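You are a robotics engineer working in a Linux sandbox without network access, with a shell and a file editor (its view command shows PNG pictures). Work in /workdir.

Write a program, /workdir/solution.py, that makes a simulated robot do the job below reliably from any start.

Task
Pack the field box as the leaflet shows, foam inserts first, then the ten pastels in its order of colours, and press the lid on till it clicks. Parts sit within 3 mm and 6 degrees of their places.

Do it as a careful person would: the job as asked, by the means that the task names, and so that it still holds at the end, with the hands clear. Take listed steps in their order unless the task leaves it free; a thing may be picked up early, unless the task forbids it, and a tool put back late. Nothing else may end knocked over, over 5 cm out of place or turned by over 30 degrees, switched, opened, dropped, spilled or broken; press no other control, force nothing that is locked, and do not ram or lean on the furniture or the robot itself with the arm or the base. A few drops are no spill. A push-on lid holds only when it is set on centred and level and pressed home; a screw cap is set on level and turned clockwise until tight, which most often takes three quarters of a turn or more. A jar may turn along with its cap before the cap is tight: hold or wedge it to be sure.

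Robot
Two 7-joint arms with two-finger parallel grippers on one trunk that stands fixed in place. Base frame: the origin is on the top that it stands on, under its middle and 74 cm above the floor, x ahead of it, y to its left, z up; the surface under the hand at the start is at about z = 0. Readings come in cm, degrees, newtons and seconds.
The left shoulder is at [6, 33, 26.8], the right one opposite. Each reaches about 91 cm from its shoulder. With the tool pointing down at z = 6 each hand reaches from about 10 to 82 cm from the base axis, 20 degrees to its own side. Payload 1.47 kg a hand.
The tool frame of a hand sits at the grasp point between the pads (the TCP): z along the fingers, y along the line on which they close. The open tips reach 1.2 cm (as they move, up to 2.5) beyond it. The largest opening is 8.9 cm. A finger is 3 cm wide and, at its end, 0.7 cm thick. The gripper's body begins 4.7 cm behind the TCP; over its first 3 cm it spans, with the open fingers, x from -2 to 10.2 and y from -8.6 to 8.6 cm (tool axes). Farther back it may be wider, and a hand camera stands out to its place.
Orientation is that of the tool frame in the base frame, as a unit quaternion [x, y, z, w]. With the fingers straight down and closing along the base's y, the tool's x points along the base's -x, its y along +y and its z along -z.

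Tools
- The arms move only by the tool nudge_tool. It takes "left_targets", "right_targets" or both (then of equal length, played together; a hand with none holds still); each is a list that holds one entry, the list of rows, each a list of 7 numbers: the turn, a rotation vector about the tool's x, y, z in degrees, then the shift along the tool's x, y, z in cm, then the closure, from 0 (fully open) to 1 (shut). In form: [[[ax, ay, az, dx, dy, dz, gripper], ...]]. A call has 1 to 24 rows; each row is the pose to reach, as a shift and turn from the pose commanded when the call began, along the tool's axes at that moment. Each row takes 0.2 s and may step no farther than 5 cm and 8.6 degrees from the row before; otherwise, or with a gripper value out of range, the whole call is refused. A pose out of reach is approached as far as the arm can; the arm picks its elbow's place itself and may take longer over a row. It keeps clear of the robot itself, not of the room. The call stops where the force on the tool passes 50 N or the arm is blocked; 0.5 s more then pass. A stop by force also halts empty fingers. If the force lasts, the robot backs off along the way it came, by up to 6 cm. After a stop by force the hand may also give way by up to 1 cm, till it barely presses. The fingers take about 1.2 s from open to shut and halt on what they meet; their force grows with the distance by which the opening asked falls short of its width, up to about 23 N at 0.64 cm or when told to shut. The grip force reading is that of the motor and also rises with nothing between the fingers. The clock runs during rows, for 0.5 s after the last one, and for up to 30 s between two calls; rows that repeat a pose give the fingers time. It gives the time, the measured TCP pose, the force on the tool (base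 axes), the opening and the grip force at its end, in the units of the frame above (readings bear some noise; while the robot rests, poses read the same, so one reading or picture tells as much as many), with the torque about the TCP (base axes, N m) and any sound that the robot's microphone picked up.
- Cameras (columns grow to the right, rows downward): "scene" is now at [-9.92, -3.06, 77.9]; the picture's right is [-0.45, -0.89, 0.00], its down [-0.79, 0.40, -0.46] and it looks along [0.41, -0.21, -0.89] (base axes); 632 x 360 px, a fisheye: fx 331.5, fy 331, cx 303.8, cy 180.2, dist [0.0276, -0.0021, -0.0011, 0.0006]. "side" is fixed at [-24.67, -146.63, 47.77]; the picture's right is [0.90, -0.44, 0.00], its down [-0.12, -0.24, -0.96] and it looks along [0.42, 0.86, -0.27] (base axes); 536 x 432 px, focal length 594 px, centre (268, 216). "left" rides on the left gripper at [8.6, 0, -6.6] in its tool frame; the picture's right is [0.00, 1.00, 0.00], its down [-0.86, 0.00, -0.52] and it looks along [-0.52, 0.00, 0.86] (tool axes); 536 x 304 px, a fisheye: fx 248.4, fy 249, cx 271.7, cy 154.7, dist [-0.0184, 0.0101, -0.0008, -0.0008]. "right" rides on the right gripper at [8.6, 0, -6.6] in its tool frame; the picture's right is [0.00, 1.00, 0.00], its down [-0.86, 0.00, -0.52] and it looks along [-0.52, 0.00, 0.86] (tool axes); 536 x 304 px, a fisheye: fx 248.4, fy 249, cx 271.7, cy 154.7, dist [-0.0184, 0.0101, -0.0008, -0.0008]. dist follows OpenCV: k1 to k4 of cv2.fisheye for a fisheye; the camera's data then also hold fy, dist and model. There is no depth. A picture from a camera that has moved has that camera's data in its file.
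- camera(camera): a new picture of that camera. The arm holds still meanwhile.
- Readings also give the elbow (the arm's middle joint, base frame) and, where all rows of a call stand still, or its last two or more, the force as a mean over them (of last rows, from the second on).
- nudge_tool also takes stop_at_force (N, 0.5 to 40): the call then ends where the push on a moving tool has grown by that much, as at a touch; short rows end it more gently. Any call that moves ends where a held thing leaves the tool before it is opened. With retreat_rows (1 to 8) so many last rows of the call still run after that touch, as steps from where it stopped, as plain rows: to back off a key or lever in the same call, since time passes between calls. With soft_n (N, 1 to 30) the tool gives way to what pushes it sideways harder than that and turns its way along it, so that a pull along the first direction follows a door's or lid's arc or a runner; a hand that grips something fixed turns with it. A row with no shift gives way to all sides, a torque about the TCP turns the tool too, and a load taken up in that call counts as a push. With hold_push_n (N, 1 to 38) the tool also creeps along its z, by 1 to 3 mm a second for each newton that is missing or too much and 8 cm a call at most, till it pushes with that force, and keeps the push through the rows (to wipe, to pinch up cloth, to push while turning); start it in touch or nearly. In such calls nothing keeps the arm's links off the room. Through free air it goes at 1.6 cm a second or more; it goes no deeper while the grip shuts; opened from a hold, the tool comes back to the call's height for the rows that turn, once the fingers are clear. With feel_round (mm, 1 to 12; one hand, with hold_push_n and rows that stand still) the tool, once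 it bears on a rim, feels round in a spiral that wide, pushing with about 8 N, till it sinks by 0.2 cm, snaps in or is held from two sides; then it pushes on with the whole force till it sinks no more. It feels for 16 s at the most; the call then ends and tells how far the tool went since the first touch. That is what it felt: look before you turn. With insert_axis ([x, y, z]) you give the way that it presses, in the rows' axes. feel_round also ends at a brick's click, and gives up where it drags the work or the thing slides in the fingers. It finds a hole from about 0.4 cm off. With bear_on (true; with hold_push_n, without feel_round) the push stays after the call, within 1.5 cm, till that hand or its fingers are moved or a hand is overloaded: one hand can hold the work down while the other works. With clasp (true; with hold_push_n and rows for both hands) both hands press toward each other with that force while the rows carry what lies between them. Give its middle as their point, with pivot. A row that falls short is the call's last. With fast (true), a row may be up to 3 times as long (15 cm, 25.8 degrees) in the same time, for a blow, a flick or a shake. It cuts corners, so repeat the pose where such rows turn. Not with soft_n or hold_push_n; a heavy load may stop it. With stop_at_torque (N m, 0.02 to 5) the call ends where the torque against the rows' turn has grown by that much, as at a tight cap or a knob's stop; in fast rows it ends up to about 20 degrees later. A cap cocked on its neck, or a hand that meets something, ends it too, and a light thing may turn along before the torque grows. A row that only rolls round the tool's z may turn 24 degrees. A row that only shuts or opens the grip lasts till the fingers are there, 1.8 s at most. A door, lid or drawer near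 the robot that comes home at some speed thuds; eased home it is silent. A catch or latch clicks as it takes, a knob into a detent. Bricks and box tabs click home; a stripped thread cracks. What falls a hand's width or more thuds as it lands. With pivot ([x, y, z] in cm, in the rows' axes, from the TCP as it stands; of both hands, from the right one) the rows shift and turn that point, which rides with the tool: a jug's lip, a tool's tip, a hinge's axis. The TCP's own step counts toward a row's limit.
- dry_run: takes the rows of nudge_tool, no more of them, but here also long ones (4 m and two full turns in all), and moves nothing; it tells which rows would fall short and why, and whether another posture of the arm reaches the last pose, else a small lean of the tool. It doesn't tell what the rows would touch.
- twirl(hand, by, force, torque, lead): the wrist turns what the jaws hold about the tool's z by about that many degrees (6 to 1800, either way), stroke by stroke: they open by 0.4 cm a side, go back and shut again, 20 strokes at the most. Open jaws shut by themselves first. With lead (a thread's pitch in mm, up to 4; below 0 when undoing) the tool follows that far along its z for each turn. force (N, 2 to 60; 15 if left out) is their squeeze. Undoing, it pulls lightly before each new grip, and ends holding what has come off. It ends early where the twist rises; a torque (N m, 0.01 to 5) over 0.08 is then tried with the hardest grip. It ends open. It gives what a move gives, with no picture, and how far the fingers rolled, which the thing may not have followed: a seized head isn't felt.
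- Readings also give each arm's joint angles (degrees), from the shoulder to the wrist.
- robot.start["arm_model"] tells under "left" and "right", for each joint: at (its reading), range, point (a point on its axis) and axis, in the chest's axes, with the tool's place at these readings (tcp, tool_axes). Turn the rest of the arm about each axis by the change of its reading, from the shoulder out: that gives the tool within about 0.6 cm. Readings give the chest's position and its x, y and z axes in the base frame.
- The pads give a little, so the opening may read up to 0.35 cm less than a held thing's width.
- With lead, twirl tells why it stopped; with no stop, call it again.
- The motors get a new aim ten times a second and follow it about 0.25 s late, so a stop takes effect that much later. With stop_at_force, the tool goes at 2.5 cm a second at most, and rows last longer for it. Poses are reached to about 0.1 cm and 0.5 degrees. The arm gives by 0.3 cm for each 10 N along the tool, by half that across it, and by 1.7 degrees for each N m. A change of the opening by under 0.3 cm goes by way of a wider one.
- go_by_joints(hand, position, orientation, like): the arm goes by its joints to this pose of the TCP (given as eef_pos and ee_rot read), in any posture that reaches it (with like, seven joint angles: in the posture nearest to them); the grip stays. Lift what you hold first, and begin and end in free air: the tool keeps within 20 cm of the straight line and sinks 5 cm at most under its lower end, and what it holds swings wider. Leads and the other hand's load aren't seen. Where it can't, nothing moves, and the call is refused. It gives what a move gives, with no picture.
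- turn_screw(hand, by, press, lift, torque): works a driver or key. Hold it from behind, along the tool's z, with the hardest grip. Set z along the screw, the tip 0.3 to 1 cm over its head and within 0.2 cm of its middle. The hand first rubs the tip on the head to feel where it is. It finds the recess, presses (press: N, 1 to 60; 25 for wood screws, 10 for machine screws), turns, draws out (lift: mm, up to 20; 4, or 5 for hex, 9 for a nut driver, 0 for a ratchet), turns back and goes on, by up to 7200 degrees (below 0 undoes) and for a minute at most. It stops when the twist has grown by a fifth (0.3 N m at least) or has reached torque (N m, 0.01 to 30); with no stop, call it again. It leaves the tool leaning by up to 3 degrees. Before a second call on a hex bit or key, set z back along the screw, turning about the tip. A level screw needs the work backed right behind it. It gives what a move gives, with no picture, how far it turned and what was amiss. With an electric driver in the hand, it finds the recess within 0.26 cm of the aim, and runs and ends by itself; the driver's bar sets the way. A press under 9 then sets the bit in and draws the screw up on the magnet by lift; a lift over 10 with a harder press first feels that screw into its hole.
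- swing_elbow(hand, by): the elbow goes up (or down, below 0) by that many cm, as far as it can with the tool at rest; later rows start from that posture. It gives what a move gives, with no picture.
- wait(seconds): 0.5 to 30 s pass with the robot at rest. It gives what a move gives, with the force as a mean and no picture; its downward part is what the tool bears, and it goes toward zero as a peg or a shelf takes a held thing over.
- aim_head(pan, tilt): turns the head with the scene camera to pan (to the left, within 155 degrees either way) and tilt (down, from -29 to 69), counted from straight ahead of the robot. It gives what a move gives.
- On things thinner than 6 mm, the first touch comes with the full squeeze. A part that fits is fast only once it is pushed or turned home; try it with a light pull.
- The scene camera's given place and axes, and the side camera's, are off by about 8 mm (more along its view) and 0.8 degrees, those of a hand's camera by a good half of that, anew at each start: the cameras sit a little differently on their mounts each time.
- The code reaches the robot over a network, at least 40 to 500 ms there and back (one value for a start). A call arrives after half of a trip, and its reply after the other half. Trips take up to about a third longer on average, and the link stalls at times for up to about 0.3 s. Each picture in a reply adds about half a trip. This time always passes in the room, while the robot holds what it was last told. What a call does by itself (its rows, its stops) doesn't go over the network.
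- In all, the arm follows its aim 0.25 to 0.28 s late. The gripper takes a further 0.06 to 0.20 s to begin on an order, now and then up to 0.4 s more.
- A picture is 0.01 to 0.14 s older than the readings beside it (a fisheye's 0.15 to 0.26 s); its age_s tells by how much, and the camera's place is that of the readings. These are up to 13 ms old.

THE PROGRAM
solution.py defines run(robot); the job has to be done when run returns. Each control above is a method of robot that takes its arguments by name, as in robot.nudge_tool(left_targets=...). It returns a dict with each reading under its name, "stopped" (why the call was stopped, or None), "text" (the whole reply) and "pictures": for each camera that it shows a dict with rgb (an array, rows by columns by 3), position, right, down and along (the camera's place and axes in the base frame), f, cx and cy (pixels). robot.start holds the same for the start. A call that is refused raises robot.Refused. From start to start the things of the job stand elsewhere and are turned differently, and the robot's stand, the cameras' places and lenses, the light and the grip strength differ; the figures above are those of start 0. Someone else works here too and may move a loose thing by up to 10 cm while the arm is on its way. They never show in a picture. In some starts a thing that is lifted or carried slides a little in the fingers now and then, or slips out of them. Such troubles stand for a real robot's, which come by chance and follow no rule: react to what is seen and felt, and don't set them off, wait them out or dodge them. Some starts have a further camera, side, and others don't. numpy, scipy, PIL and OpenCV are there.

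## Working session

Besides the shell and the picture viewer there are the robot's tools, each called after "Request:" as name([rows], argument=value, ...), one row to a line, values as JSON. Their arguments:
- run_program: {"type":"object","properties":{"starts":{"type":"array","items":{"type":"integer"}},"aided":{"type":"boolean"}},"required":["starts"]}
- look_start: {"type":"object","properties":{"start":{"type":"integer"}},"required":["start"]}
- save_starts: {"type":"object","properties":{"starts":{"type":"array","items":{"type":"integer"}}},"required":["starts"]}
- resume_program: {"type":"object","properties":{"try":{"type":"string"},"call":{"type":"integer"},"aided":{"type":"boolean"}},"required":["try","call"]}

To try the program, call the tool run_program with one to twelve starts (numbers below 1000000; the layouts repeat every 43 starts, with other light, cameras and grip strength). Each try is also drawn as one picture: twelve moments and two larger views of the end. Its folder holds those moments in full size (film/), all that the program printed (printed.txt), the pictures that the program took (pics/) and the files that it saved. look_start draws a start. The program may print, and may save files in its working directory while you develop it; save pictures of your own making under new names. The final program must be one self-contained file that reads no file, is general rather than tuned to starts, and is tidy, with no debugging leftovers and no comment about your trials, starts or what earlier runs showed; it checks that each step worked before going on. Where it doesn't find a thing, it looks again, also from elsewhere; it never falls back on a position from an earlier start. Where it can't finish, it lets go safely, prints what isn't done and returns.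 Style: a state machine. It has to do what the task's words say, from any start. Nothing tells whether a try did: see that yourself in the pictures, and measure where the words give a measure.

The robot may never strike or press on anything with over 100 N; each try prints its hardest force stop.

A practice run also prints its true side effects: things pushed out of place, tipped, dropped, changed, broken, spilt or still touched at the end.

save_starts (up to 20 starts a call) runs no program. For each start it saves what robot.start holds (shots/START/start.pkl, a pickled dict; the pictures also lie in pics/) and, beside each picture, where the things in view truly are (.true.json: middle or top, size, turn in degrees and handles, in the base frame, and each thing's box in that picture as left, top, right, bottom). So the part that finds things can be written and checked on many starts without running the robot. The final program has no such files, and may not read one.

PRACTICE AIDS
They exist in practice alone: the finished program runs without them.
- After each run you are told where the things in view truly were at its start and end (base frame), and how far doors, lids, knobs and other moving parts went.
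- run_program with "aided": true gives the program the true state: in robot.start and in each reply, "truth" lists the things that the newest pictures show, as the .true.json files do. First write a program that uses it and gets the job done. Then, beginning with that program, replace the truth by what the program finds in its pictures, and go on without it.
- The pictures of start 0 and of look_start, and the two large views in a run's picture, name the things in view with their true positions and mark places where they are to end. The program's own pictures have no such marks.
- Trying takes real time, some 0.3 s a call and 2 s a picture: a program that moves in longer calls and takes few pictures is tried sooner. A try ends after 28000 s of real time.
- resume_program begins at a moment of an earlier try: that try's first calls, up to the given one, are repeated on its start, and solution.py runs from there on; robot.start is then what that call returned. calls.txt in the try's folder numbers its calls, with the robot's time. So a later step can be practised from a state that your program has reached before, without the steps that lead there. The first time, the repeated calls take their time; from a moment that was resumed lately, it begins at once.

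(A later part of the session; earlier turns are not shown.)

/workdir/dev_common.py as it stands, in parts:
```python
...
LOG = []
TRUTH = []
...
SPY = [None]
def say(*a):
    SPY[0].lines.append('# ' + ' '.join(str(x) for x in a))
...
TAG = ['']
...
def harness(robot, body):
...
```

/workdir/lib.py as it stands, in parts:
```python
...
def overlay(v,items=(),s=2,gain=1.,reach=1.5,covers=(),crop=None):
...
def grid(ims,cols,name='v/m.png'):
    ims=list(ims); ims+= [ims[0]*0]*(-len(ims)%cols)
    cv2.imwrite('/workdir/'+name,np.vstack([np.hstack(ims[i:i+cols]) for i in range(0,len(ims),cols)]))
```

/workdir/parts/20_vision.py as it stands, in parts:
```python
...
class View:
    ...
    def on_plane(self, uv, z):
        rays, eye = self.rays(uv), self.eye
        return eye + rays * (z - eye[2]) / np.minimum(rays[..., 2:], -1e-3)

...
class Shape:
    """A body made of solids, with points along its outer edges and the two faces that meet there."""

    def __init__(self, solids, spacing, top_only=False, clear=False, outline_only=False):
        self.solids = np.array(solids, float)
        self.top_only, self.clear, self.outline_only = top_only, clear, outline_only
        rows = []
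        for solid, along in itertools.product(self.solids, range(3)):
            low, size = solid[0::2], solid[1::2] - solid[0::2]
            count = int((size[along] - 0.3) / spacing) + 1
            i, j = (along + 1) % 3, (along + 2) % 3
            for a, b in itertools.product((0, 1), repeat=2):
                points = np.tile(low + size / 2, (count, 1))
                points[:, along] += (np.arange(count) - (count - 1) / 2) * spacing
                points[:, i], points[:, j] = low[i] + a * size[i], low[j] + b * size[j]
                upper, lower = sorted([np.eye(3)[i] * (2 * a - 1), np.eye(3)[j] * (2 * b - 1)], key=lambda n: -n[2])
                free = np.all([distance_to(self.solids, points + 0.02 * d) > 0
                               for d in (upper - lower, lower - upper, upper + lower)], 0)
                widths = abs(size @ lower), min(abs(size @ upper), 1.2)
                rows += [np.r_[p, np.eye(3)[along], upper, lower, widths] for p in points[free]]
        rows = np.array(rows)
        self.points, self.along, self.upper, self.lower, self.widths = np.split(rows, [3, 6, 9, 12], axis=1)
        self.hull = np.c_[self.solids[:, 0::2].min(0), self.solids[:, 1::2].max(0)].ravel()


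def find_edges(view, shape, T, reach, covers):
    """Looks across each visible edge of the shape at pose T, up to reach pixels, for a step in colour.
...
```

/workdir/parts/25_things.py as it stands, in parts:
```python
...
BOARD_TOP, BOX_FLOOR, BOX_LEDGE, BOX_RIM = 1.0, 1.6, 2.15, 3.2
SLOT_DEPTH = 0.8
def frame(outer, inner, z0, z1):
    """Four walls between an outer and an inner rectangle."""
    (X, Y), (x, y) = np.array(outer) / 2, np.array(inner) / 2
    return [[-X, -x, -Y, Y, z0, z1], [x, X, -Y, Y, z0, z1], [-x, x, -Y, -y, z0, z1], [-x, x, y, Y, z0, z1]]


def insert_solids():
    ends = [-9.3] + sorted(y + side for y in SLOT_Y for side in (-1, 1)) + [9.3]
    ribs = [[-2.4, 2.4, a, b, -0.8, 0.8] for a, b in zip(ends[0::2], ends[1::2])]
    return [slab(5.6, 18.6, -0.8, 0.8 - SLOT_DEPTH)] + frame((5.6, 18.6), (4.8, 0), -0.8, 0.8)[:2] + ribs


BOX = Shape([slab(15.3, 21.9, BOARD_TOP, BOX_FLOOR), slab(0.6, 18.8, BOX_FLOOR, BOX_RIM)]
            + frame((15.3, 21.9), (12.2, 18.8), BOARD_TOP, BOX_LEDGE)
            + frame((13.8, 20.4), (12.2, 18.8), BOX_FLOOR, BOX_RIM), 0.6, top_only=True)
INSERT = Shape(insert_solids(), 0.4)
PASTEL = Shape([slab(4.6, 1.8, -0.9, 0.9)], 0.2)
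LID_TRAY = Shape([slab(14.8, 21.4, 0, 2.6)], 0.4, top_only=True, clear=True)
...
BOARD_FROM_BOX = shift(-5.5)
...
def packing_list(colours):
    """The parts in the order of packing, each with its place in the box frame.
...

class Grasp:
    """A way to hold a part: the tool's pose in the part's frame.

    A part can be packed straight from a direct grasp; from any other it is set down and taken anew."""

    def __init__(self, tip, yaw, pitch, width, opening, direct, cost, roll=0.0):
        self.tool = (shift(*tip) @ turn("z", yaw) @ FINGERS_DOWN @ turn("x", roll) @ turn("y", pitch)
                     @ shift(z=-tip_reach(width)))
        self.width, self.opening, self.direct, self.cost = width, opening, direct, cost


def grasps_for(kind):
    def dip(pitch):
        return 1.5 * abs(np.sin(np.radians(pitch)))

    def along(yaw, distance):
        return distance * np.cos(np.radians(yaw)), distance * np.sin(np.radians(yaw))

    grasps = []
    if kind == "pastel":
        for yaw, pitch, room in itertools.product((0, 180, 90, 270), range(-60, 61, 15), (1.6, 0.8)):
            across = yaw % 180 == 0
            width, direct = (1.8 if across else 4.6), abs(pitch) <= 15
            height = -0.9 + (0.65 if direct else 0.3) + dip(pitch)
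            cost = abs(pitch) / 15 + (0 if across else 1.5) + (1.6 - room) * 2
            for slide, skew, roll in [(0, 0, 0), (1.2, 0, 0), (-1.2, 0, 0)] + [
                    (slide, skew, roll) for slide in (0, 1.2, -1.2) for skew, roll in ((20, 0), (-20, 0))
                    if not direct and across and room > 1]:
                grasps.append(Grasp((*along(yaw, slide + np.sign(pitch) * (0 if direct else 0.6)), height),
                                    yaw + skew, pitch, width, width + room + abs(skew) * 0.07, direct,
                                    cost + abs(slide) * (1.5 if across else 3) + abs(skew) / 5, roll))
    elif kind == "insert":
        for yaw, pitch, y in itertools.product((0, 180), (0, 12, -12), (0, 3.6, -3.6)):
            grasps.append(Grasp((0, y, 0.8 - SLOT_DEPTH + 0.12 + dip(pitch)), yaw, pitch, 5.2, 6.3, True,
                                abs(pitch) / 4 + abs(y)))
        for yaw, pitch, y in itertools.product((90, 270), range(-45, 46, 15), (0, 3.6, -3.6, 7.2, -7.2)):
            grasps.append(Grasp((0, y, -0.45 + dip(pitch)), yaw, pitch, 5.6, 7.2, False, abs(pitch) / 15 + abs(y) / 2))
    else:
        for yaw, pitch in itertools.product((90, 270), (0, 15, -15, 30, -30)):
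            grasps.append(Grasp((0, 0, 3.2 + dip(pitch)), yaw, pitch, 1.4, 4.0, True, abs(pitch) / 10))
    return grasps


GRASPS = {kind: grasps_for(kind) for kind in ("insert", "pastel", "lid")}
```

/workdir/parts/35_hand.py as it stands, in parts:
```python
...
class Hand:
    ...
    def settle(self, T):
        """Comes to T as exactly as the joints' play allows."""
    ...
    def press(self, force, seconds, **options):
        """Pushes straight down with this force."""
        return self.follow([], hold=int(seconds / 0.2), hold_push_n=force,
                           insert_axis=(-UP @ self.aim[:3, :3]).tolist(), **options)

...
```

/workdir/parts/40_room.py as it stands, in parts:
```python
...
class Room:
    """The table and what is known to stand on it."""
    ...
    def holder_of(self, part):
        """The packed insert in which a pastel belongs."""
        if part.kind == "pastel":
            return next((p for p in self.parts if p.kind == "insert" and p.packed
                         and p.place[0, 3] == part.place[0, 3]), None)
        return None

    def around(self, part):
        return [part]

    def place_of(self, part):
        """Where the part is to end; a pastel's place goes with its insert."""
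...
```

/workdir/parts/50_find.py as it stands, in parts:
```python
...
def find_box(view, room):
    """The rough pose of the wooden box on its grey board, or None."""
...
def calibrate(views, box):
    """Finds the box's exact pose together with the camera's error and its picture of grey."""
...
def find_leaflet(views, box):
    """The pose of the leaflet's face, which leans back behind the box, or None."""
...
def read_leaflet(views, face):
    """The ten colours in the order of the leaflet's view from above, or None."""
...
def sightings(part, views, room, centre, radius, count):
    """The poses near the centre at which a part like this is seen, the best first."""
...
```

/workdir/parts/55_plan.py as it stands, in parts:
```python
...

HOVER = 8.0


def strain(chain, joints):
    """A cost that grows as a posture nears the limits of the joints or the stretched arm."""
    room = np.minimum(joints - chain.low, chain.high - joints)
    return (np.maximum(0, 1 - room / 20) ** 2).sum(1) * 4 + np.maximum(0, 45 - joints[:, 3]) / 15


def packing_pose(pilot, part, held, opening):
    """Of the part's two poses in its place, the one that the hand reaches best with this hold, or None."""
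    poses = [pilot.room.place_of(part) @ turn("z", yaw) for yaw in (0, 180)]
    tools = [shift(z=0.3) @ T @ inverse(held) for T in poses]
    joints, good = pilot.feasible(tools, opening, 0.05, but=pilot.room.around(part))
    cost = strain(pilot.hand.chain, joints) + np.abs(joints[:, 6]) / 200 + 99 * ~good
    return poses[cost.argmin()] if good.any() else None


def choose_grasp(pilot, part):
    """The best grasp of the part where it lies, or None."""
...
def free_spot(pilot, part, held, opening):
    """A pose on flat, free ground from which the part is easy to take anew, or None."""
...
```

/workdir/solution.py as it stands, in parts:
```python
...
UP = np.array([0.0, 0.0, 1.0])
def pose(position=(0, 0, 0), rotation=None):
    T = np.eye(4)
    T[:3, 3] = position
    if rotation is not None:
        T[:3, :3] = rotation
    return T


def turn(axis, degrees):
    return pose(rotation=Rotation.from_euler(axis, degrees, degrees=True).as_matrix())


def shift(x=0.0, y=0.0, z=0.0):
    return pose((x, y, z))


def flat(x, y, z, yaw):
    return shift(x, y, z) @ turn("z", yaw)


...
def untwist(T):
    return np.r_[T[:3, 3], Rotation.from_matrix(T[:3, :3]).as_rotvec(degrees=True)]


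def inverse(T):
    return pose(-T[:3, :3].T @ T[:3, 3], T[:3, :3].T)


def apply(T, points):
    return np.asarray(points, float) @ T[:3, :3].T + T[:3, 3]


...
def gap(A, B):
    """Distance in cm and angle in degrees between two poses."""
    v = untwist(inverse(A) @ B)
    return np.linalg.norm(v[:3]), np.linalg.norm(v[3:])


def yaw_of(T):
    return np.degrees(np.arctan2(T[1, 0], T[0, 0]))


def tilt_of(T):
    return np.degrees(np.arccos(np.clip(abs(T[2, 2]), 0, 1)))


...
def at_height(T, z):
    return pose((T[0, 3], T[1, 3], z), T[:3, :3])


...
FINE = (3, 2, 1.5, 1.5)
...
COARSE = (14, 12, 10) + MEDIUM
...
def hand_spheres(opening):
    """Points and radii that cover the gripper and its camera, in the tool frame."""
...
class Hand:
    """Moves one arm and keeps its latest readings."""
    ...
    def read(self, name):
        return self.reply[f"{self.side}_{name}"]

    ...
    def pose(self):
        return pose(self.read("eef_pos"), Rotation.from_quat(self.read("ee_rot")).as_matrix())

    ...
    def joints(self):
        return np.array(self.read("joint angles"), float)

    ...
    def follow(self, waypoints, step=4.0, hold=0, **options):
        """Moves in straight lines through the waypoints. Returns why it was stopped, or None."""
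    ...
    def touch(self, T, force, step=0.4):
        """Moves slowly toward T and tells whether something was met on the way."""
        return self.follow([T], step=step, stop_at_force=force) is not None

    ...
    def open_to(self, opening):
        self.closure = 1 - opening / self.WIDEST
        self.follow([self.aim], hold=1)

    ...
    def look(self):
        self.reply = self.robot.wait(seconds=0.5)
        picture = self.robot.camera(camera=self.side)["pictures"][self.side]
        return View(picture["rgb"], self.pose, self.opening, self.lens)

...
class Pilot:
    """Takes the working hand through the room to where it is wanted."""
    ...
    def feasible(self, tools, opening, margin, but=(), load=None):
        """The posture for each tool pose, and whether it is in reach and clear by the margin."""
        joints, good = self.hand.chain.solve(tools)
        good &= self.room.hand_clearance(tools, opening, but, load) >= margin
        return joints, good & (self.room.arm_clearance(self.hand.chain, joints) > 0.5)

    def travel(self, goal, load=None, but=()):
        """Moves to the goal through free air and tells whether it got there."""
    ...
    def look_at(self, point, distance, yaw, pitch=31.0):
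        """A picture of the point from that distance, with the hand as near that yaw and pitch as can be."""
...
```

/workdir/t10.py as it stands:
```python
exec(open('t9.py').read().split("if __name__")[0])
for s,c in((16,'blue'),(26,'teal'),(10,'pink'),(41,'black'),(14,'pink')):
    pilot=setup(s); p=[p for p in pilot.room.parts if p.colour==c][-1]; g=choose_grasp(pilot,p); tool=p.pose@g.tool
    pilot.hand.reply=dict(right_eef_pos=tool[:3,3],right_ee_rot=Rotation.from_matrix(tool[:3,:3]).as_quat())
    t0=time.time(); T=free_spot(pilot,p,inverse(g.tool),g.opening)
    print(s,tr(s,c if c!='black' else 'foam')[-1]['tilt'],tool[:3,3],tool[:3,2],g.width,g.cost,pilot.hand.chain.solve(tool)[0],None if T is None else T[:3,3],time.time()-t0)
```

```bash
cd /workdir && python3 - <<'E'
p='/workdir/parts/55_plan.py'
s=open(p).read()
s=s.replace('''    room = np.minimum(joints - chain.low, chain.high - joints)
    return (np.maximum(0, 1 - room / 20) ** 2).sum(1) * 4 + np.maximum(0, 45 - joints[:, 3]) / 15''','''    spare = np.minimum(joints - chain.low, chain.high - joints)
    return (4 * (np.maximum(0, 1 - spare / 20) ** 2).sum(1) + np.maximum(0, 45 - joints[:, 3]) / 15
            + (joints[:, 2] / 25) ** 2 + (joints[:, 4] / 60) ** 2)''')
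s=s.replace('''    """A cost that grows as a posture nears the limits of the joints or the stretched arm."""''','''    """A cost that grows as a posture nears the joints' limits, or is stretched or twisted."""''')
s=s.replace("pilot.room.around(part)","[part]")
open(p,'w').write(s)
p='/workdir/parts/40_room.py'
s=open(p).read()
s=s.replace('''    def around(self, part):
        return [part]

''','')
open(p,'w').write(s)
p='/workdir/parts/25_things.py'
s=open(p).read()
a=s.index("class Grasp"); 
g=s[a:]; s=s[:a].rstrip()+'\n'
open(p,'w').write(s)
g=g[:g.index("def grasps_for")].replace(", cost, roll=0.0)",", cost)").replace(' @ turn("x", roll)','')+'''def dip(pitch):
    """How far a finger tip's corner lies under its middle when the hand leans."""
    return 1.5 * abs(np.sin(np.radians(pitch)))


def pastel_grasps():
    """Across its width or by its ends; a direct grasp leaves enough of it free to enter the slot."""
    for yaw, pitch, spare, slide, skew in itertools.product(
            (0, 180, 90, 270), range(-60, 61, 15), (1.6, 0.8), (0, 1.2, -1.2), (0, 20, -20)):
        across, direct = yaw % 180 == 0, abs(pitch) <= 15
        if (skew and (direct or spare < 1)) or (not across and (slide or skew)):
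            continue
        width = 1.8 if across else 4.6
        tip = (slide, 0, -0.9 + (0.65 if direct else 0.3) + dip(pitch))
        cost = abs(pitch) / 15 + 1.5 * (not across) + 2 * (1.6 - spare) + 1.5 * abs(slide) + abs(skew) / 5
        yield Grasp(tip, yaw + skew, pitch, width, width + spare + 0.07 * abs(skew), direct, cost)


def insert_grasps():
    """With the fingers in two of its slots, or else across its width."""
    for yaw, pitch, y in itertools.product((0, 180), (0, 12, -12), (0, 3.6, -3.6)):
        yield Grasp((0, y, 0.92 - SLOT_DEPTH + dip(pitch)), yaw, pitch, 5.2, 6.3, True, abs(pitch) / 4 + abs(y))
    for yaw, pitch, y in itertools.product((90, 270), range(-45, 46, 15), (0, 3.6, -3.6, 7.2, -7.2)):
        yield Grasp((0, y, -0.45 + dip(pitch)), yaw, pitch, 5.6, 7.2, False, abs(pitch) / 15 + abs(y) / 2)


def lid_grasps():
    """Across the bar of its handle."""
    for yaw, pitch in itertools.product((90, 270), (0, 15, -15, 30, -30)):
        yield Grasp((0, 0, 3.2 + dip(pitch)), yaw, pitch, 1.4, 4.0, True, abs(pitch) / 10)


def clear_of_ground(grasps, bottom):
    """Those grasps with which the part can be set down flat."""
    kept = []
    for grasp in grasps:
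        points, radii = hand_spheres(grasp.opening)
        if (apply(grasp.tool, points)[:, 2] - 1.2 * radii).min() > bottom + 0.2:
            kept.append(grasp)
    return kept


GRASPS = {"insert": clear_of_ground(insert_grasps(), -0.8), "pastel": clear_of_ground(pastel_grasps(), -0.9),
          "lid": clear_of_ground(lid_grasps(), 0)}
'''
p='/workdir/parts/55_plan.py'
s=open(p).read()
s=s.replace("HOVER = 8.0\n","HOVER = 8.0\n\n\n"+g)
open(p,'w').write(s)
E
cat > parts/60_job.py <<'E'

# ---------------------------------------------------------------------------
# The job, as a state machine: each state does one step and returns the next
# ---------------------------------------------------------------------------

class Job:
    BOX_VIEWS = ((0, 30, 20), (90, 25, 20), (0, 19, 0), (-90, 25, 20), (-150, 22, 0))    # yaw, distance, pitch
    SURVEY = ((-2, -32), (-18, -28), (-18, 0), (-8, 22))
    ATTEMPTS = 8

    def __init__(self, robot):
        self.hand, self.idle = Hand(robot, "right"), Hand(robot, "left")
        self.room = Room([self.hand.chain.shoulder, self.idle.chain.shoulder])
        self.pilot = Pilot(self.hand, self.room)
        self.part = self.grasp = self.held = None
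        self.trouble = None

    def run(self):
        state = self.clear_the_view
        while state is not None:
            state = state()

    def give_up(self, trouble):
        self.trouble = trouble
        return self.finish

    # Getting to know the table

    def clear_the_view(self):
        """Draws the idle hand in toward its shoulder and raises the working one."""
        outward = self.idle.aim[:2, 3] - self.idle.chain.shoulder[:2]
        raised = at_height(self.idle.aim, 34)
        self.idle.follow([raised, shift(*outward * (27 / np.linalg.norm(outward) - 1)) @ raised])
        self.hand.follow([at_height(self.hand.aim, 32)])
        self.room.idle_hand = self.idle.pose
        return self.find_the_box

    def find_the_box(self):
        room = self.room
        for x, y in ((40, -22), (36, -38), (36, -8), (46, -30)):
            overview = self.pilot.look_at(np.array([x, y, 0.0]), 46, 0)
            room.box = overview and find_box(overview, room)
            if room.box is None:
                continue
            room.board, room.leaflet = room.box @ BOARD_FROM_BOX, find_leaflet([overview], room.box)
            self.swing_idle_hand_aside()
            views = [self.pilot.look_at(apply(room.box, BOX_RIM * UP), distance, yaw_of(room.box) + yaw, pitch)
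                     for yaw, distance, pitch in self.BOX_VIEWS]
            views = [view for view in views if view]
            room.box, match = calibrate(views, room.box) if views else (None, 0)
            if match > 0.75:
                room.board = room.box @ BOARD_FROM_BOX
                self.views = [overview] + views
                return self.read_the_leaflet
            self.hand.lens.error[:] = 0
            room.box = room.board = room.leaflet = None
        return self.give_up("the box was not found")

    def swing_idle_hand_aside(self):
        idle, room = self.idle, self.room
        axis = shift(*idle.chain.shoulder[:2])
        way = [axis @ turn("z", angle) @ inverse(axis) @ idle.aim for angle in range(10, 101, 10)]
        room.idle_hand = None
        if idle.pose[1, 3] < axis[1, 3] and Pilot(idle, room).feasible(way, idle.WIDEST, 5.0)[1].all():
            idle.follow(way)
        room.idle_hand = idle.pose

    def read_the_leaflet(self):
        room, views = self.room, self.views
        for y in (0, -12, 10, None):
            room.leaflet = find_leaflet(views, room.box)
            colours = room.leaflet is not None and read_leaflet(views, room.leaflet)
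            if colours:
                room.parts = packing_list(colours)
                return self.survey
            view = y is not None and self.pilot.look_at(apply(room.box, (8, y, 3)), 36, yaw_of(room.box), 40)
            views += [view] if view else []
        return self.give_up("the leaflet could not be read")

    def survey(self):
        """Looks over the whole table for the parts that are not packed, twice if one is missing."""
        room, views = self.room, []
        self.hand.open_to(self.hand.WIDEST)
        loose = [part for part in room.parts if not part.packed]
        for offset, yaw in ((0, 0), (7, 60), (-7, -60)):
            views += [self.pilot.look_at(apply(room.box, (x + offset, y - offset, 0)), 40, yaw_of(room.box) + yaw)
                      for x, y in self.SURVEY]
            views = [view for view in views if view]
            for part in loose:
                part.pose = None
            for part in loose:
                part.pose = self.spot(part, views, apply(room.box, (-8, -8, 0)), 56)
            if all(part.pose is not None for part in loose):
                break
        return self.choose_part

    def spot(self, part, views, centre, radius):
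        """Where the part is seen around the centre, leaving out its twin, or None."""
        twins = [p.pose for p in self.room.parts if p is not part and p.colour == part.colour and p.pose is not None]
        found = sightings(part, views, self.room, centre, radius, 2 + len(twins) + (radius > 20)) if views else []
        return next((T for T in found if all(gap(T, twin)[0] > 3 for twin in twins)), None)

    # Packing one part

    def choose_part(self):
        self.part = next((part for part in self.room.parts if not part.packed), None)
        if self.part is None:
            return self.finish
        self.part.attempts += 1
        if self.part.pose is None or self.part.attempts > self.ATTEMPTS:
            return self.give_up(f"the {self.part.name} could not be {'found' if self.part.pose is None else 'packed'}")
        return self.approach

    def approach(self):
        """Brings the open hand over the part and looks at it closely."""
        hand, part = self.hand, self.part
        for _ in range(8):
            self.grasp = grasp = choose_grasp(self.pilot, part)
            if grasp is None:
                part.bad_grasps.clear()
                return self.look_again
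            hand.closure = 1 - grasp.opening / hand.WIDEST
            tool = part.pose @ grasp.tool
            if not (self.pilot.travel(tool @ shift(z=-HOVER)) and hand.reaches(tool)):
                part.bad_grasps.add(grasp)
                continue
            seen = self.spot(part, [hand.look()], part.pose[:3, 3], 6 + part.hull[3])
            if seen is None:
                return self.look_again
            part.pose = min((seen, seen @ turn("z", 180)), key=lambda T: gap(T, part.pose)[1])
            distance, angle = gap(tool, part.pose @ grasp.tool)
            if distance < 0.7 and angle < 7:
                return self.pick
        return self.choose_part

    def look_again(self):
        """Looks for the part from higher up, round the place where it was last."""
        hand, part = self.hand, self.part
        centre, part.pose = part.pose[:3, 3] * [1, 1, 0], None
        hand.closure = 0
        view = self.pilot.look_at(centre, 30, yaw_of(self.room.box))
        part.pose = view and self.spot(part, [view], centre, 13 + part.hull[3])
        return self.survey if part.pose is None else self.choose_part

    def pick(self):
        hand, part, grasp = self.hand, self.part, self.grasp
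        tool = part.pose @ grasp.tool
        hover = hand.aim
        blocked = hand.touch(tool @ shift(z=-2.5), 6, step=0.5)
        if not blocked:
            hand.settle(tool @ shift(z=-2.5))
            blocked = hand.touch(hand.aim @ shift(z=2.5), 4, step=0.25) and gap(hand.pose, tool)[0] > 0.35
        if not blocked:
            hand.open_to(0)
            if self.holding():
                self.held = inverse(grasp.tool)
                part.pose = None
                part.bad_grasps.clear()
                hand.follow([shift(z=3) @ hand.aim], step=1.0)
                return self.carry if grasp.direct else self.set_down
            hand.open_to(grasp.opening)
        hand.follow([hover])
        return self.look_again

    def holding(self):
        return -0.45 < self.hand.opening - self.grasp.width < 0.35

    def load(self):
        """Points of the held part, in the tool frame."""
        hull = self.part.hull
        return apply(self.held, list(itertools.product(np.linspace(*hull[0:2], 5), np.linspace(*hull[2:4], 9), hull[4:5])))

    def look_in_hand(self):
        """Measures how the part sits in the fingers. Returns the picture, or None if the part is gone."""
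        part, view = self.part, self.hand.look()
        if not self.holding():
            return None
        squeezed = np.abs(self.grasp.tool[:3, 1]) > 0.7
        results = []
        for slack, reaches in ((1, (5, 4) + FINE), (4, COARSE)):
            spread = np.r_[np.where(squeezed, 0.06, 0.25 * slack), np.where(squeezed, 3 * slack, 0.7)]
            results.append(fit(part.shapes, [view], view.tool @ self.held, spread, reaches))
            if results[0][1] > 0.8:
                break
        T, match = max(results, key=lambda result: result[1])
        self.held = inverse(view.tool) @ T
        return view

    def dropped(self):
        """Opens the empty hand and looks for the part under it."""
        self.part.pose, self.held = self.hand.pose @ self.held, None
        self.hand.follow([shift(z=4) @ self.hand.aim])
        return self.look_again

    def let_go(self, T, opening):
        """Leaves the part at T and draws the hand back to where it can see it."""
        self.hand.open_to(opening)
        self.part.pose, self.held = T, None
        self.hand.follow([shift(z=2) @ self.hand.aim], step=0.7)
        self.hand.follow([self.hand.aim @ shift(z=2 - HOVER)])

    def set_down(self):
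        """Lays the part on free ground, from where it can be taken with a direct grasp."""
        hand, part = self.hand, self.part
        spot = free_spot(self.pilot, part, self.held, self.grasp.opening)
        if spot is not None:
            self.pilot.travel(shift(z=2.5) @ spot @ inverse(self.held), self.load())
        if not self.look_in_hand():
            return self.dropped
        here = hand.pose @ self.held
        level = flat(*here[:3, 3], yaw_of(here)) @ inverse(self.held)
        hand.follow([level])
        hand.touch(shift(z=-here[2, 3] - part.hull[4] - 0.5) @ level, 3, step=0.2)
        self.let_go(hand.pose @ self.held, self.grasp.opening)
        return self.choose_part

    def carry(self):
        """Brings the part over its place and measures the hold and the place together."""
        part = self.part
        self.target = packing_pose(self.pilot, part, self.held, self.grasp.width)
        if self.target is None:
            return self.set_down
        height = part.entry + (2.2 if part.kind == "lid" else 1.4)
        arrived = self.pilot.travel(shift(z=height) @ self.target @ inverse(self.held), self.load())
        view = self.look_in_hand()
        if view is None:
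            return self.dropped
        if not arrived:
            return self.set_down
        holder = self.room.holder_of(part)
        if holder:
            covers = self.room.covers([holder]) + [(view.tool @ self.held, part.solids)]
            T, match = fit(holder.shapes, [view], holder.pose, [0.1, 0.1, 0.01, 0.02, 0.02, 0.3], FINE, covers)
            holder.pose = T if match > 0.5 else holder.pose
        self.target = packing_pose(self.pilot, part, self.held, self.grasp.width)
        return self.set_down if self.target is None else self.insert

    def standing(self):
        """How high the held part stands over its place."""
        return (self.hand.pose @ self.held)[2, 3] - self.target[2, 3]

    def insert(self):
        hand, part = self.hand, self.part
        tool = self.target @ inverse(self.held)
        release = {"pastel": 0.3, "insert": 0.0, "lid": 0.0}[part.kind]
        for _ in range(4):
            hand.follow([shift(z=part.entry + 0.8) @ tool], step=1.0)
            hand.settle(shift(z=part.entry + 0.2) @ tool)
            hand.touch(shift(z=release - part.entry - 0.2) @ hand.aim, 3, step=0.1)
            if self.standing() > part.entry - 0.25:
                hand.press(8, 1.0, feel_round=3)
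            if not self.holding():
                return self.dropped
            if self.standing() < part.entry - 0.25:
                break
        else:
            hand.follow([shift(z=2) @ hand.aim], step=1.0)
            return self.set_down
        if part.kind == "lid":
            return self.press_lid
        self.let_go(self.target, self.grasp.width + 0.9)
        return self.check_part

    def check_part(self):
        part, view = self.part, self.hand.look()
        T, match = fit(part.shapes, [view], self.target, [0.2, 0.2, 0.3, 5, 5, 3], (4,) + FINE, self.room.covers([part]))
        distance, angle = gap(T, self.target)
        if match > 0.55 and distance < 0.3 and angle < 5:
            part.packed = True
            part.pose, _ = fit(part.shapes, [view], self.target, [0.1, 0.1, 0.01, 0.02, 0.02, 0.5], FINE)
            return self.choose_part
        return self.look_again

    def press_lid(self):
        self.hand.press(30, 3.0)
        self.hand.follow([shift(z=0.7) @ self.hand.aim], step=0.3)
        self.let_go(self.target, self.grasp.opening)
        self.part.packed = True
        return self.choose_part

    def finish(self):
        self.hand.follow([at_height(self.hand.aim, max(self.hand.aim[2, 3], 22))])
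        left = [part.name for part in self.room.parts if not part.packed]
        print(f"Not done: {self.trouble}. Not packed: {', '.join(left) or 'any part'}." if self.trouble else "The box is packed.")
        return None
E
cat > parts/90_run.py <<'E'


def run(robot):
    Job(robot).run()
E
cat > dev_job.py <<'E'
_fit = fit
FITS = []
def fit(*a, **k):
    r = _fit(*a, **k); FITS.append(r[1]); return r
def rel(T, U): return untwist(inverse(U) @ T)
def true_of(job):
    p = job.part
    if p is None: return None
    c = [t for t in TRUTH if (p.colour if p.kind == 'pastel' else p.kind) in t['name']]
    return c
def _run(self):
    state = self.clear_the_view; n = 0; self.events = []
    while state is not None:
        name = state.__name__; TAG[0] = name + ' ' + (self.part.name if self.part else '')
        say('=====', TAG[0]); FITS.clear(); t0 = _time.process_time(); first = len(LOG)
        before = None if self.held is None else self.held.copy()
        state = state(); n += 1
        info = f'-> {state and state.__name__} cpu {_time.process_time() - t0:.1f} fits {np.array(FITS[-4:])}'
        p = self.part
        if name == 'approach' and p.pose is not None and self.grasp:
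            g = self.grasp
            info += f' pose {p.pose[:3, 3]} yaw {yaw_of(p.pose):.1f} tilt {tilt_of(p.pose):.1f} grasp w{g.width} o{g.opening:.1f} d{g.direct} lean {tilt_of(g.tool):.0f} at {g.tool[:2, 3]} q {self.hand.joints} true {[(t["centre"], t["yaw"], t["tilt"]) for t in true_of(self)]}'
        if name in ('carry', 'set_down') and self.held is not None:
            info += f' held {rel(self.held, inverse(self.grasp.tool))} est {(self.hand.pose @ self.held)[:3, 3]} true {[t["centre"] for t in true_of(self)]}'
        if name == 'check_part' and p.pose is not None: info += f' at {rel(p.pose, self.target)}'
        for l in LOG[first:]:
            l.update(held=self.held, held0=before, parts=[(q.name, q.pose, q.packed) for q in self.room.parts], box=self.room.box, leaflet=self.room.leaflet, grey=self.hand.lens.grey, target=getattr(self, 'target', None))
        say(info)
        if state is not None and state.__name__ in ('look_again', 'dropped', 'set_down') or name == 'survey' and n > 5:
            self.events.append(f"{p.colour}:{name}>{state.__name__}")
        if STOP and p is not None and p.name.startswith(STOP): break
        if n > 250: break
    print('t', SPY[0].t, 'looks', len(LOG), ' '.join(self.events))
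Job.run = _run
def run(robot): harness(robot, lambda r: Job(r).run())
E
cat > build.sh <<'E'
#!/bin/bash
# build.sh [final | stop-name]
cd /workdir
if [ "$1" = final ]; then cat parts/*.py > solution.py; else (cat parts/*.py dev_common.py; echo "STOP = '$1'"; cat dev_job.py) > solution.py; fi
python3 -c "import solution" && rm -rf __pycache__
E
chmod +x build.sh; ./build.sh orange; python3 t10.py
```

```text
16 19 [ 18.38 -22.51   4.69] [-0.44  0.05 -0.9 ] 1.8 4.8 [[  25.81  -20.67   -1.14  171.32   16.07   53.12 -164.06]] [22.8 -4.   1.9] 3.012373685836792
26 25 [ 18.05 -28.81   4.5 ] [-0.57  0.05 -0.82] 1.8 4.0 [[  24.64  -14.24  -18.38  167.9     3.25   60.   -172.  ]] [ 40.8 -33.    1.9] 2.7444095611572266
10 0 [ 15.19 -39.52   3.08] [-0.47  0.18 -0.87] 4.6 3.5 [[-29.07 -18.61   0.32 174.19  -4.66  54.29  -4.05]] [ 25.8 -52.    1.9] 2.7253847122192383
41 5 [ 18.68 -24.16   4.19] [-0.42  0.02 -0.91] 5.6 3.8 [[ 23.26 -20.75  -0.93 172.23  12.57  52.12  14.6 ]] [  7.8 -61.    0.8] 1.984032392501831
14 0 [ 89.08 -47.01   3.14] [ 0.53 -0.47 -0.71] 1.8 3.0 [[ -3.28  82.42  -7.7   32.34 -36.32  34.4   64.9 ]] [ 61.36 -54.62   1.9 ] 2.5602595806121826
```

Request:
run_program(starts=[33], aided=true)

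```text
start 33: the program ran to its end; ended at 400 s after 203 calls; force stops 0; side effects: none; picture: runs/010_start33/film.png
truly, at the start (base frame, cm): foam insert middle [26.1, 3.0, 1.8], turned 127.0 degrees; foam insert middle [25.3, -26.5, 1.8], turned -96.0 degrees; green block pastel middle [34.4, -54.8, 1.9], turned 102.0 degrees; teal block pastel middle [51.8, -42.0, 1.9], turned -176.0 degrees; blue block pastel middle [25.9, -64.1, 1.6], turned 148.0 degrees; purple block pastel middle [29.6, -48.4, 1.9], turned -93.0 degrees; white block pastel middle [24.8, -55.3, 1.9], turned -31.0 degrees; pink block pastel middle [32.7, -66.1, 0.9], turned -18.0 degrees; red block pastel middle [47.2, -52.9, 1.9], turned 147.0 degrees; orange block pastel middle [39.1, -59.3, 1.9], turned 104.0 degrees; yellow block pastel middle [22.8, -44.1, 1.9], turned -116.0 degrees; brown block pastel middle [38.8, -66.8, 0.9], turned 1.0 degrees; acrylic lid middle [43.3, 0.5, 4.5], turned -90.0 degrees; field box middle [42.8, -25.0, 2.1], turned -90.0 degrees; packing work board middle [37.3, -25.0, 0.9], turned -90.0 degrees; leaflet middle [64.6, -28.6, 13.3], turned -92.0 degrees
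truly, at the end (base frame, cm): foam insert middle [45.6, -24.9, 3.2], turned 90.0 degrees; foam insert middle [25.3, -26.5, 1.8], turned -96.0 degrees; green block pastel middle [34.4, -54.8, 1.9], turned 102.0 degrees; teal block pastel middle [51.8, -42.0, 1.9], turned -176.0 degrees; blue block pastel middle [25.9, -64.2, 1.6], turned 148.0 degrees; purple block pastel middle [29.6, -48.4, 1.9], turned -93.0 degrees; white block pastel middle [24.8, -55.3, 1.9], turned -31.0 degrees; pink block pastel middle [32.7, -66.1, 0.9], turned -18.0 degrees; red block pastel middle [47.2, -52.9, 1.9], turned 147.0 degrees; orange block pastel middle [39.1, -59.3, 1.9], turned 104.0 degrees; yellow block pastel middle [22.8, -44.1, 1.9], turned -116.0 degrees; brown block pastel middle [38.8, -66.8, 0.9], turned 1.0 degrees; acrylic lid middle [43.3, 0.5, 4.5], turned -90.0 degrees; field box middle [42.4, -24.7, 2.1], turned -89.0 degrees; packing work board middle [37.3, -25.0, 0.9], turned -90.0 degrees; leaflet middle [64.6, -28.6, 13.3], turned -92.0 degrees
Not done: the back foam insert could not be packed. Not packed: back foam insert, front foam insert, pink pastel, red pastel, orange pastel, yellow pastel, brown pastel, green pastel, teal pastel, blue pastel, purple pastel, white pastel, lid.
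t 400.0 looks 37 black:check_part>look_again black:approach>look_again black:check_part>look_again black:approach>look_again black:check_part>look_again black:pick>look_again black:approach>look_again black:pick>look_again
```

```bash
cd /workdir && cat > tr.sh <<'E'
#!/bin/bash
# tr.sh run from-pattern count
f=$(ls -d /workdir/runs/$1)/trace.txt
awk -v p="$2" -v k="${4:-1}" '$0~p{c++} c>=k{print}' $f | head -${3:-60} | sed -E "s/'stopped': 'stopped in row/STOP row/; s/\(the readings are from after the stop\)//; s/the commanded pose[^']*//; s/, /,/g" | cut -c1-${W:-230}
E
chmod +x tr.sh; W=330 ./tr.sh 010_start33 '===== approach' 50
```

```text
# ===== approach back foam insert
37 109.7 nudge  p[26.23,2.91,12.1] f[-0.4,0.3,-0.6] w6.28 
38 109.7 dry_r  pNone fNone wNone {'every row is in reach': ''}
40 look #10 approach back foam insert
# -> pick cpu 1.9 fits [0.16 0.1  0.16 0.13] pose [26.11  2.99  1.79] yaw 37.3 tilt 0.0 grasp w5.2 o6.3 dTrue lean 0 at [0. 0.] q [-27.9 -28.6  85.9 136.1  37.3  52.4  -4.5] true [([26.1,3.0,1.8],127.0,0),([25.3,-26.5,1.8],-96.0,0)]
# ===== pick back foam insert
41 116.4 nudge {'stop_at_force': 6} p[26.12,2.9,6.72] f[0.3,0.5,1.1] w6.28 
42 117.4 nudge  p[26.11,2.91,6.74] f[0.6,-1.2,-0.3] w6.28 
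43 118.4 nudge  p[26.18,3.05,6.65] f[-0.7,-0.1,-1.0] w6.28 
44 119.4 nudge  p[26.17,3.02,6.64] f[0.9,0.8,-0.3] w6.28 
45 120.4 nudge  p[26.1,2.92,6.63] f[0.1,-0.6,-0.4] w6.28 
46 121.4 nudge  p[26.0,2.99,6.63] f[0.2,0.1,0.5] w6.28 
47 122.4 nudge  p[26.14,3.05,6.73] f[-0.3,-0.2,-0.3] w6.28 
48 123.4 nudge  p[26.08,2.92,6.62] f[-0.1,-0.3,-0.2] w6.28 
49 126.3 nudge {'stop_at_force': 4} p[26.04,3.03,4.1] f[-0.2,0.1,-0.3] w6.28 
50 128.0 nudge  p[26.05,2.98,4.11] f[0.0,-0.2,-0.8] w5.3 
51 129.6 nudge  p[26.06,3.04,7.09] f[0.4,-0.8,-0.9] w5.3 
# -> carry cpu 0.1 fits []
# ===== carry back foam insert
52 135.1 nudge  p[46.03,-25.04,7.69] f[0.2,0.0,-0.4] w5.3 
54 look #11 carry back foam insert
# -> insert cpu 0.8 fits [0.75 0.75] held [ 0.04 -0.01  0.03  0.22 -0.26  0.22] est [ 46.06 -25.02   5.35] true [[46.1,-25.0,5.4],[25.3,-26.5,1.8]]
# ===== insert back foam insert
55 138.2 nudge  p[46.02,-24.97,7.06] f[-0.7,0.5,-0.6] w5.3 
56 139.1 nudge  p[45.94,-24.95,6.51] f[0.4,-0.5,-0.9] w5.3 
57 143.8 nudge {'stop_at_force': 3} p[45.95,-24.98,4.75] f[0.3,0.2,0.0] w5.3 
58 145.1 nudge  p[45.94,-24.99,4.75] f[0.1,-0.2,0.5] w6.07 
59 146.5 nudge  p[45.94,-25.0,6.69] f[0.5,0.8,-0.7] w6.07 
60 147.7 nudge  p[46.04,-24.86,12.8] f[0.3,-0.4,-0.6] w6.07 
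# -> check_part cpu 0.0 fits []
# ===== check_part back foam insert
62 look #12 check_part back foam insert
# -> look_again cpu 0.1 fits [0.44] at [ 0. -0.  0.  0.  0.  0.]
# ===== look_again back foam insert
63 153.4 nudge  p[42.02,-25.15,19.79] f[-0.3,0.5,0.2] w8.87 
65 look #13 look_again back foam insert
# -> choose_part cpu 2.3 fits [0.4  0.45 0.4  0.19]
# ===== choose_part back foam insert
# -> approach cpu 0.0 fits []
# ===== approach back foam insert
66 160.2 nudge  p[45.95,-24.49,14.33] f[0.0,0.1,-1.0] w6.28 
67 160.2 dry_r  pNone fNone wNone {'every row is in reach': ''}
69 look #14 approach back foam insert
70 167.3 nudge  p[45.52,-24.83,12.13] f[0.1,0.2,-0.5] w6.28 
71 167.3 dry_r  pNone fNone wNone {'every row is in reach': ''}
73 look #15 approach back foam insert
# -> look_again cpu 4.0 fits [0.64 0.24 0.64 0.24] pose [ 45.55 -24.81   1.8 ] yaw 0.3 tilt 0.0 grasp w5.2 o6.3 dTrue lean 0 at [0. 0.] q [-43.2  -5.7  54.6 139.8   7.2  43.6   5.9] true [([46.0,-25.0,2.4],90.0,0),([25.3,-26.5,1.8],-96.0,0)]
# ===== look_again back foam insert
74 174.0 nudge  p[41.56,-24.92,19.77] f[0.0,0.6,0.0] w8.9 
76 look #16 look_again back foam insert
```

```bash
cd /workdir && cat >> lib.py <<'E'
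def room_of(v):
    l=v.log; room=Room([[6,33],[6,-33]]); room.box,room.leaflet=l['box'],l['leaflet']; room.board=room.box@BOARD_FROM_BOX
    room.parts=packing_list('pink red orange yellow brown green teal blue purple white'.split()); v.lens.grey=l['grey']
    for p,(n,T,k) in zip(room.parts,l['parts']): p.pose,p.packed=T,k
    return room
def part_of(v,room): return [p for p in room.parts if v.log['tag'].endswith(p.name)][0]
E
cat > t11.py <<'E'
exec(open('lib.py').read())
V=load('010_start33',[10,11,12]); room=room_of(V[0])
a=overlay(V[0],[(INSERT,room.parts[0].pose)],2,1.3,crop=(70,60,470,304))
b=overlay(V[1],[(INSERT,V[1].tool@V[1].log['held'])],2,1.3,crop=(70,60,470,304))
c=overlay(V[2],[(INSERT,V[2].log['target'])],2,1.3,crop=(70,60,470,304))
d=overlay(V[2],[],2,1.3,crop=(70,60,470,304))
grid([a,b,c,d],2)
E
python3 t11.py
```

```text
(no output)
```

View /workdir/v/m.png

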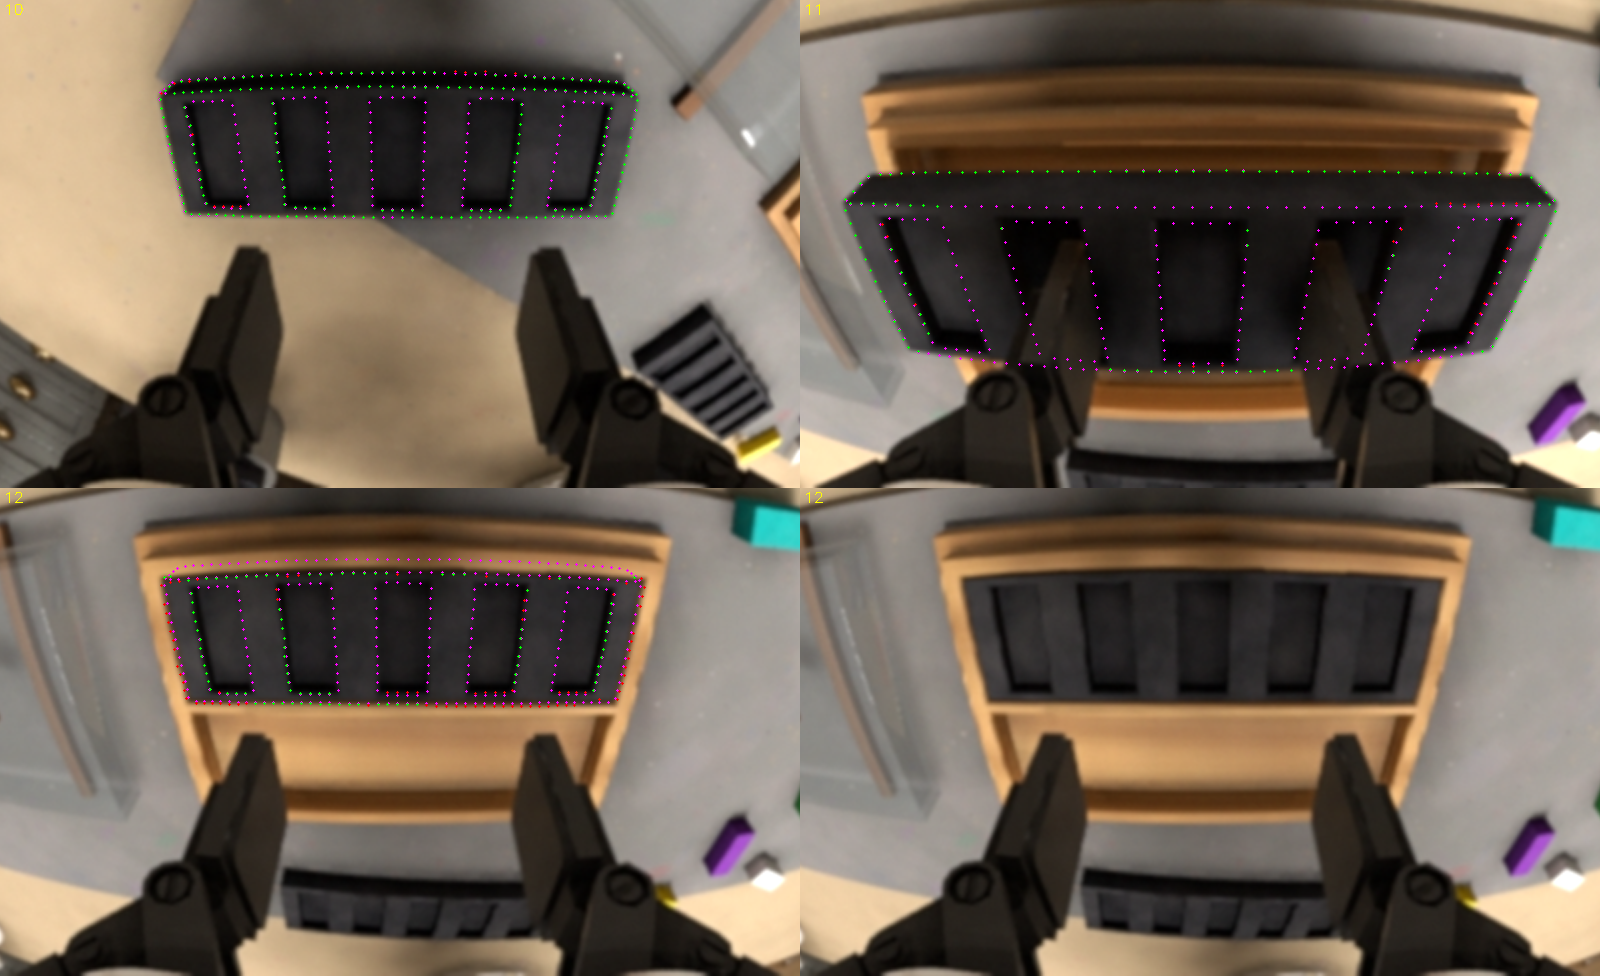

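```bash
cd /workdir && python3 - <<'E'
p='/workdir/parts/20_vision.py'
s=open(p).read()
s=s.replace("def __init__(self, solids, spacing, top_only=False, clear=False, outline_only=False):","def __init__(self, solids, spacing, top_only=False, clear=False, outline_only=False, within=(99, 99)):")
s=s.replace('''        rows = np.array(rows)
''','''        rows = np.array([row for row in rows if (np.abs(row[:2]) < within).all()])
''')
open(p,'w').write(s)
p='/workdir/parts/25_things.py'
s=open(p).read()
s=s.replace('''PASTEL =''','''INSERT_SLOTS = Shape(insert_solids(), 0.25, top_only=True, within=(2.6, 9))
PASTEL =''')
open(p,'w').write(s)
E
cat > t11.py <<'E'
exec(open('lib.py').read())
V=load('010_start33',[11,12,13,14,15]); room=room_of(V[0]); tgt=V[1].log['target']
for v in V:
    cov=[(v.tool@V[0].log['held'],INSERT.solids)] if v is V[0] else []
    B,m=fit([BOX],[v],room.box,[.15,.15,.01,.02,.02,.5],(5,4)+FINE,cov+[(tgt,INSERT.solids)]); print('box',untwist(inverse(room.box)@B)[[0,1,5]],'%.2f'%m,end=' ')
    for sp in([.1,.1,.01,.02,.02,.3],[.2,.2,.3,5,5,3]):
        T,m=fit([INSERT_SLOTS],[v],tgt,sp,FINE); print(untwist(inverse(tgt)@T),'%.2f'%m,end=' ')
    T,m=fit([INSERT],[v],tgt,sp,FINE,[(B,BOX.solids)]); print('\n      whole',untwist(inverse(tgt)@T),'%.2f'%m)
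E
python3 t11.py
```

```text
box [-0.01 -0.    0.28] 0.68 [ 0.   -0.03  0.   -0.    0.   -0.  ] 0.02 [ 0.    0.05  0.21 -0.24  1.06  0.25] 0.12 
      whole [0.   0.02 0.17 0.1  2.16 0.05] 0.05
box [0.   0.01 0.07] 0.83 [ 0.09  0.04 -0.    0.   -0.    0.21] 0.98 [ 0.05  0.04 -0.05 -0.17 -0.38  0.42] 0.99 
      whole [-0.1   0.06 -0.03 -1.05  0.76  0.13] 0.64
box [-0.   -0.03 -0.08] 0.96 [ 0.    0.01  0.    0.   -0.    0.01] 1.00 [0.   0.   0.05 0.03 0.2  0.13] 1.00 
      whole [ 0.1  -0.05  0.28 -0.57 -0.93 -0.17] 0.60
box [ 0.02 -0.    0.02] 0.87 [ 0.1   0.03 -0.    0.   -0.    0.2 ] 1.00 [ 0.07  0.02 -0.04  0.14 -1.18  0.25] 1.00 
      whole [-0.01  0.03  0.06  0.76 -0.17 -0.03] 0.61
box [-0.02  0.01  0.09] 0.78 [ 0.07  0.03 -0.    0.   -0.    0.11] 0.92 [ 0.05  0.03 -0.03 -0.16 -0.4   0.31] 0.93 
      whole [-0.11  0.06  0.05 -0.97  2.14  0.5 ] 0.63
```

```bash
cd /workdir && cat > t11.py <<'E'
exec(open('lib.py').read())
V=load('010_start33',[10,11]); room=room_of(V[0])
OUT=Shape([INSERT.hull],.3)
for v,T0 in((V[0],room.parts[0].pose),(V[1],V[1].tool@V[1].log['held'])):
    T,m=fit([OUT],[v],T0,[.2,.2,.3,3,3,3],FINE); print('outer',untwist(inverse(T0)@T),m,T[2,3],'eye',apply(inverse(T),v.eye))
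    for sh in(OUT,INSERT_SLOTS):
        P,n,uv,_=find_edges(v,sh,T,2,()); 
        d=apply(inverse(T),v.on_plane(uv,apply(T,P)[:,2:3]))-P
        for key in sorted({(round(p[0],2),round(p[2],1)) for p in P if abs(abs(p[0])-sh.points[:,0].max())<.01}):
            k=(np.abs(P[:,0]-key[0])<.01)&(np.abs(P[:,2]-key[1])<.01)
            if k.sum()>5: print('   x',key,k.sum(),'%.3f'%np.median(d[k,0]))
        print('   y',[(y,round(float(np.median(d[np.abs(P[:,1]-y)<.01,1])),2)) for y in(-9.3,-8.2,-4.6,4.6,8.2,9.3) if (np.abs(P[:,1]-y)<.01).sum()>3])
    x=np.arange(-3.4,3.4,.1); print((v.colours(apply(T,np.c_[x,0*x,0*x+.8])).mean(1)).round().astype(int))
E
python3 t11.py
```

```text
outer [-0.01 -0.01 -0.03 -0.03 -0.23  0.04] 0.9439655172413793 1.7639951781270922 eye [ 8.67 -0.17 17.56]
   x (np.float64(-2.8), np.float64(0.8)) 62 0.005
   x (np.float64(2.8), np.float64(-0.8)) 60 -0.010
   x (np.float64(2.8), np.float64(0.8)) 60 0.002
   y [(-9.3, -0.0), (9.3, 0.0)]
   x (np.float64(-2.4), np.float64(0.8)) 37 -0.012
   y [(-8.2, 0.04), (-4.6, 0.02), (4.6, 0.02), (8.2, 0.0)]
[63 60 59 58 56 52 45 38 31 24 14  6  2  1  4  8 12 14 15 17 18 18 19 19 19 20 20 20 21 21 21 22 21 21 21 21 21 21 21 20 19 19 19 20 21 22 22 22 21 21 20 20 18 16 15 14
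 14 15 19 22 22 20 12  6  4  4  4  7]
outer [ 0.    0.03  0.   -0.15 -0.03  0.08] 0.7526315789473684 5.350980253861042 eye [8.57 0.01 9.54]
   x (np.float64(-2.8), np.float64(0.8)) 20 0.026
   x (np.float64(2.8), np.float64(-0.8)) 62 -0.007
   x (np.float64(2.8), np.float64(0.8)) 24 0.041
   y [(-9.3, -0.01), (9.3, 0.01)]
   x (np.float64(-2.4), np.float64(0.8)) 7 -0.101
   y [(-8.2, 0.08), (-4.6, -0.03), (4.6, 0.1), (8.2, -0.08)]
[43 48 53 56 57 54 45 34 26 19 12  7  4  3  2  2  2  2  2  4  8 11 13 15 16 18 19 19 19 19 19 19 19 19 19 19 19 19 19 18 18 18 18 17 16 15 15 15 16 15 14 13 11  9  7  6
  6  5  6  9 15 17 20 23 24 23 21 20]
```

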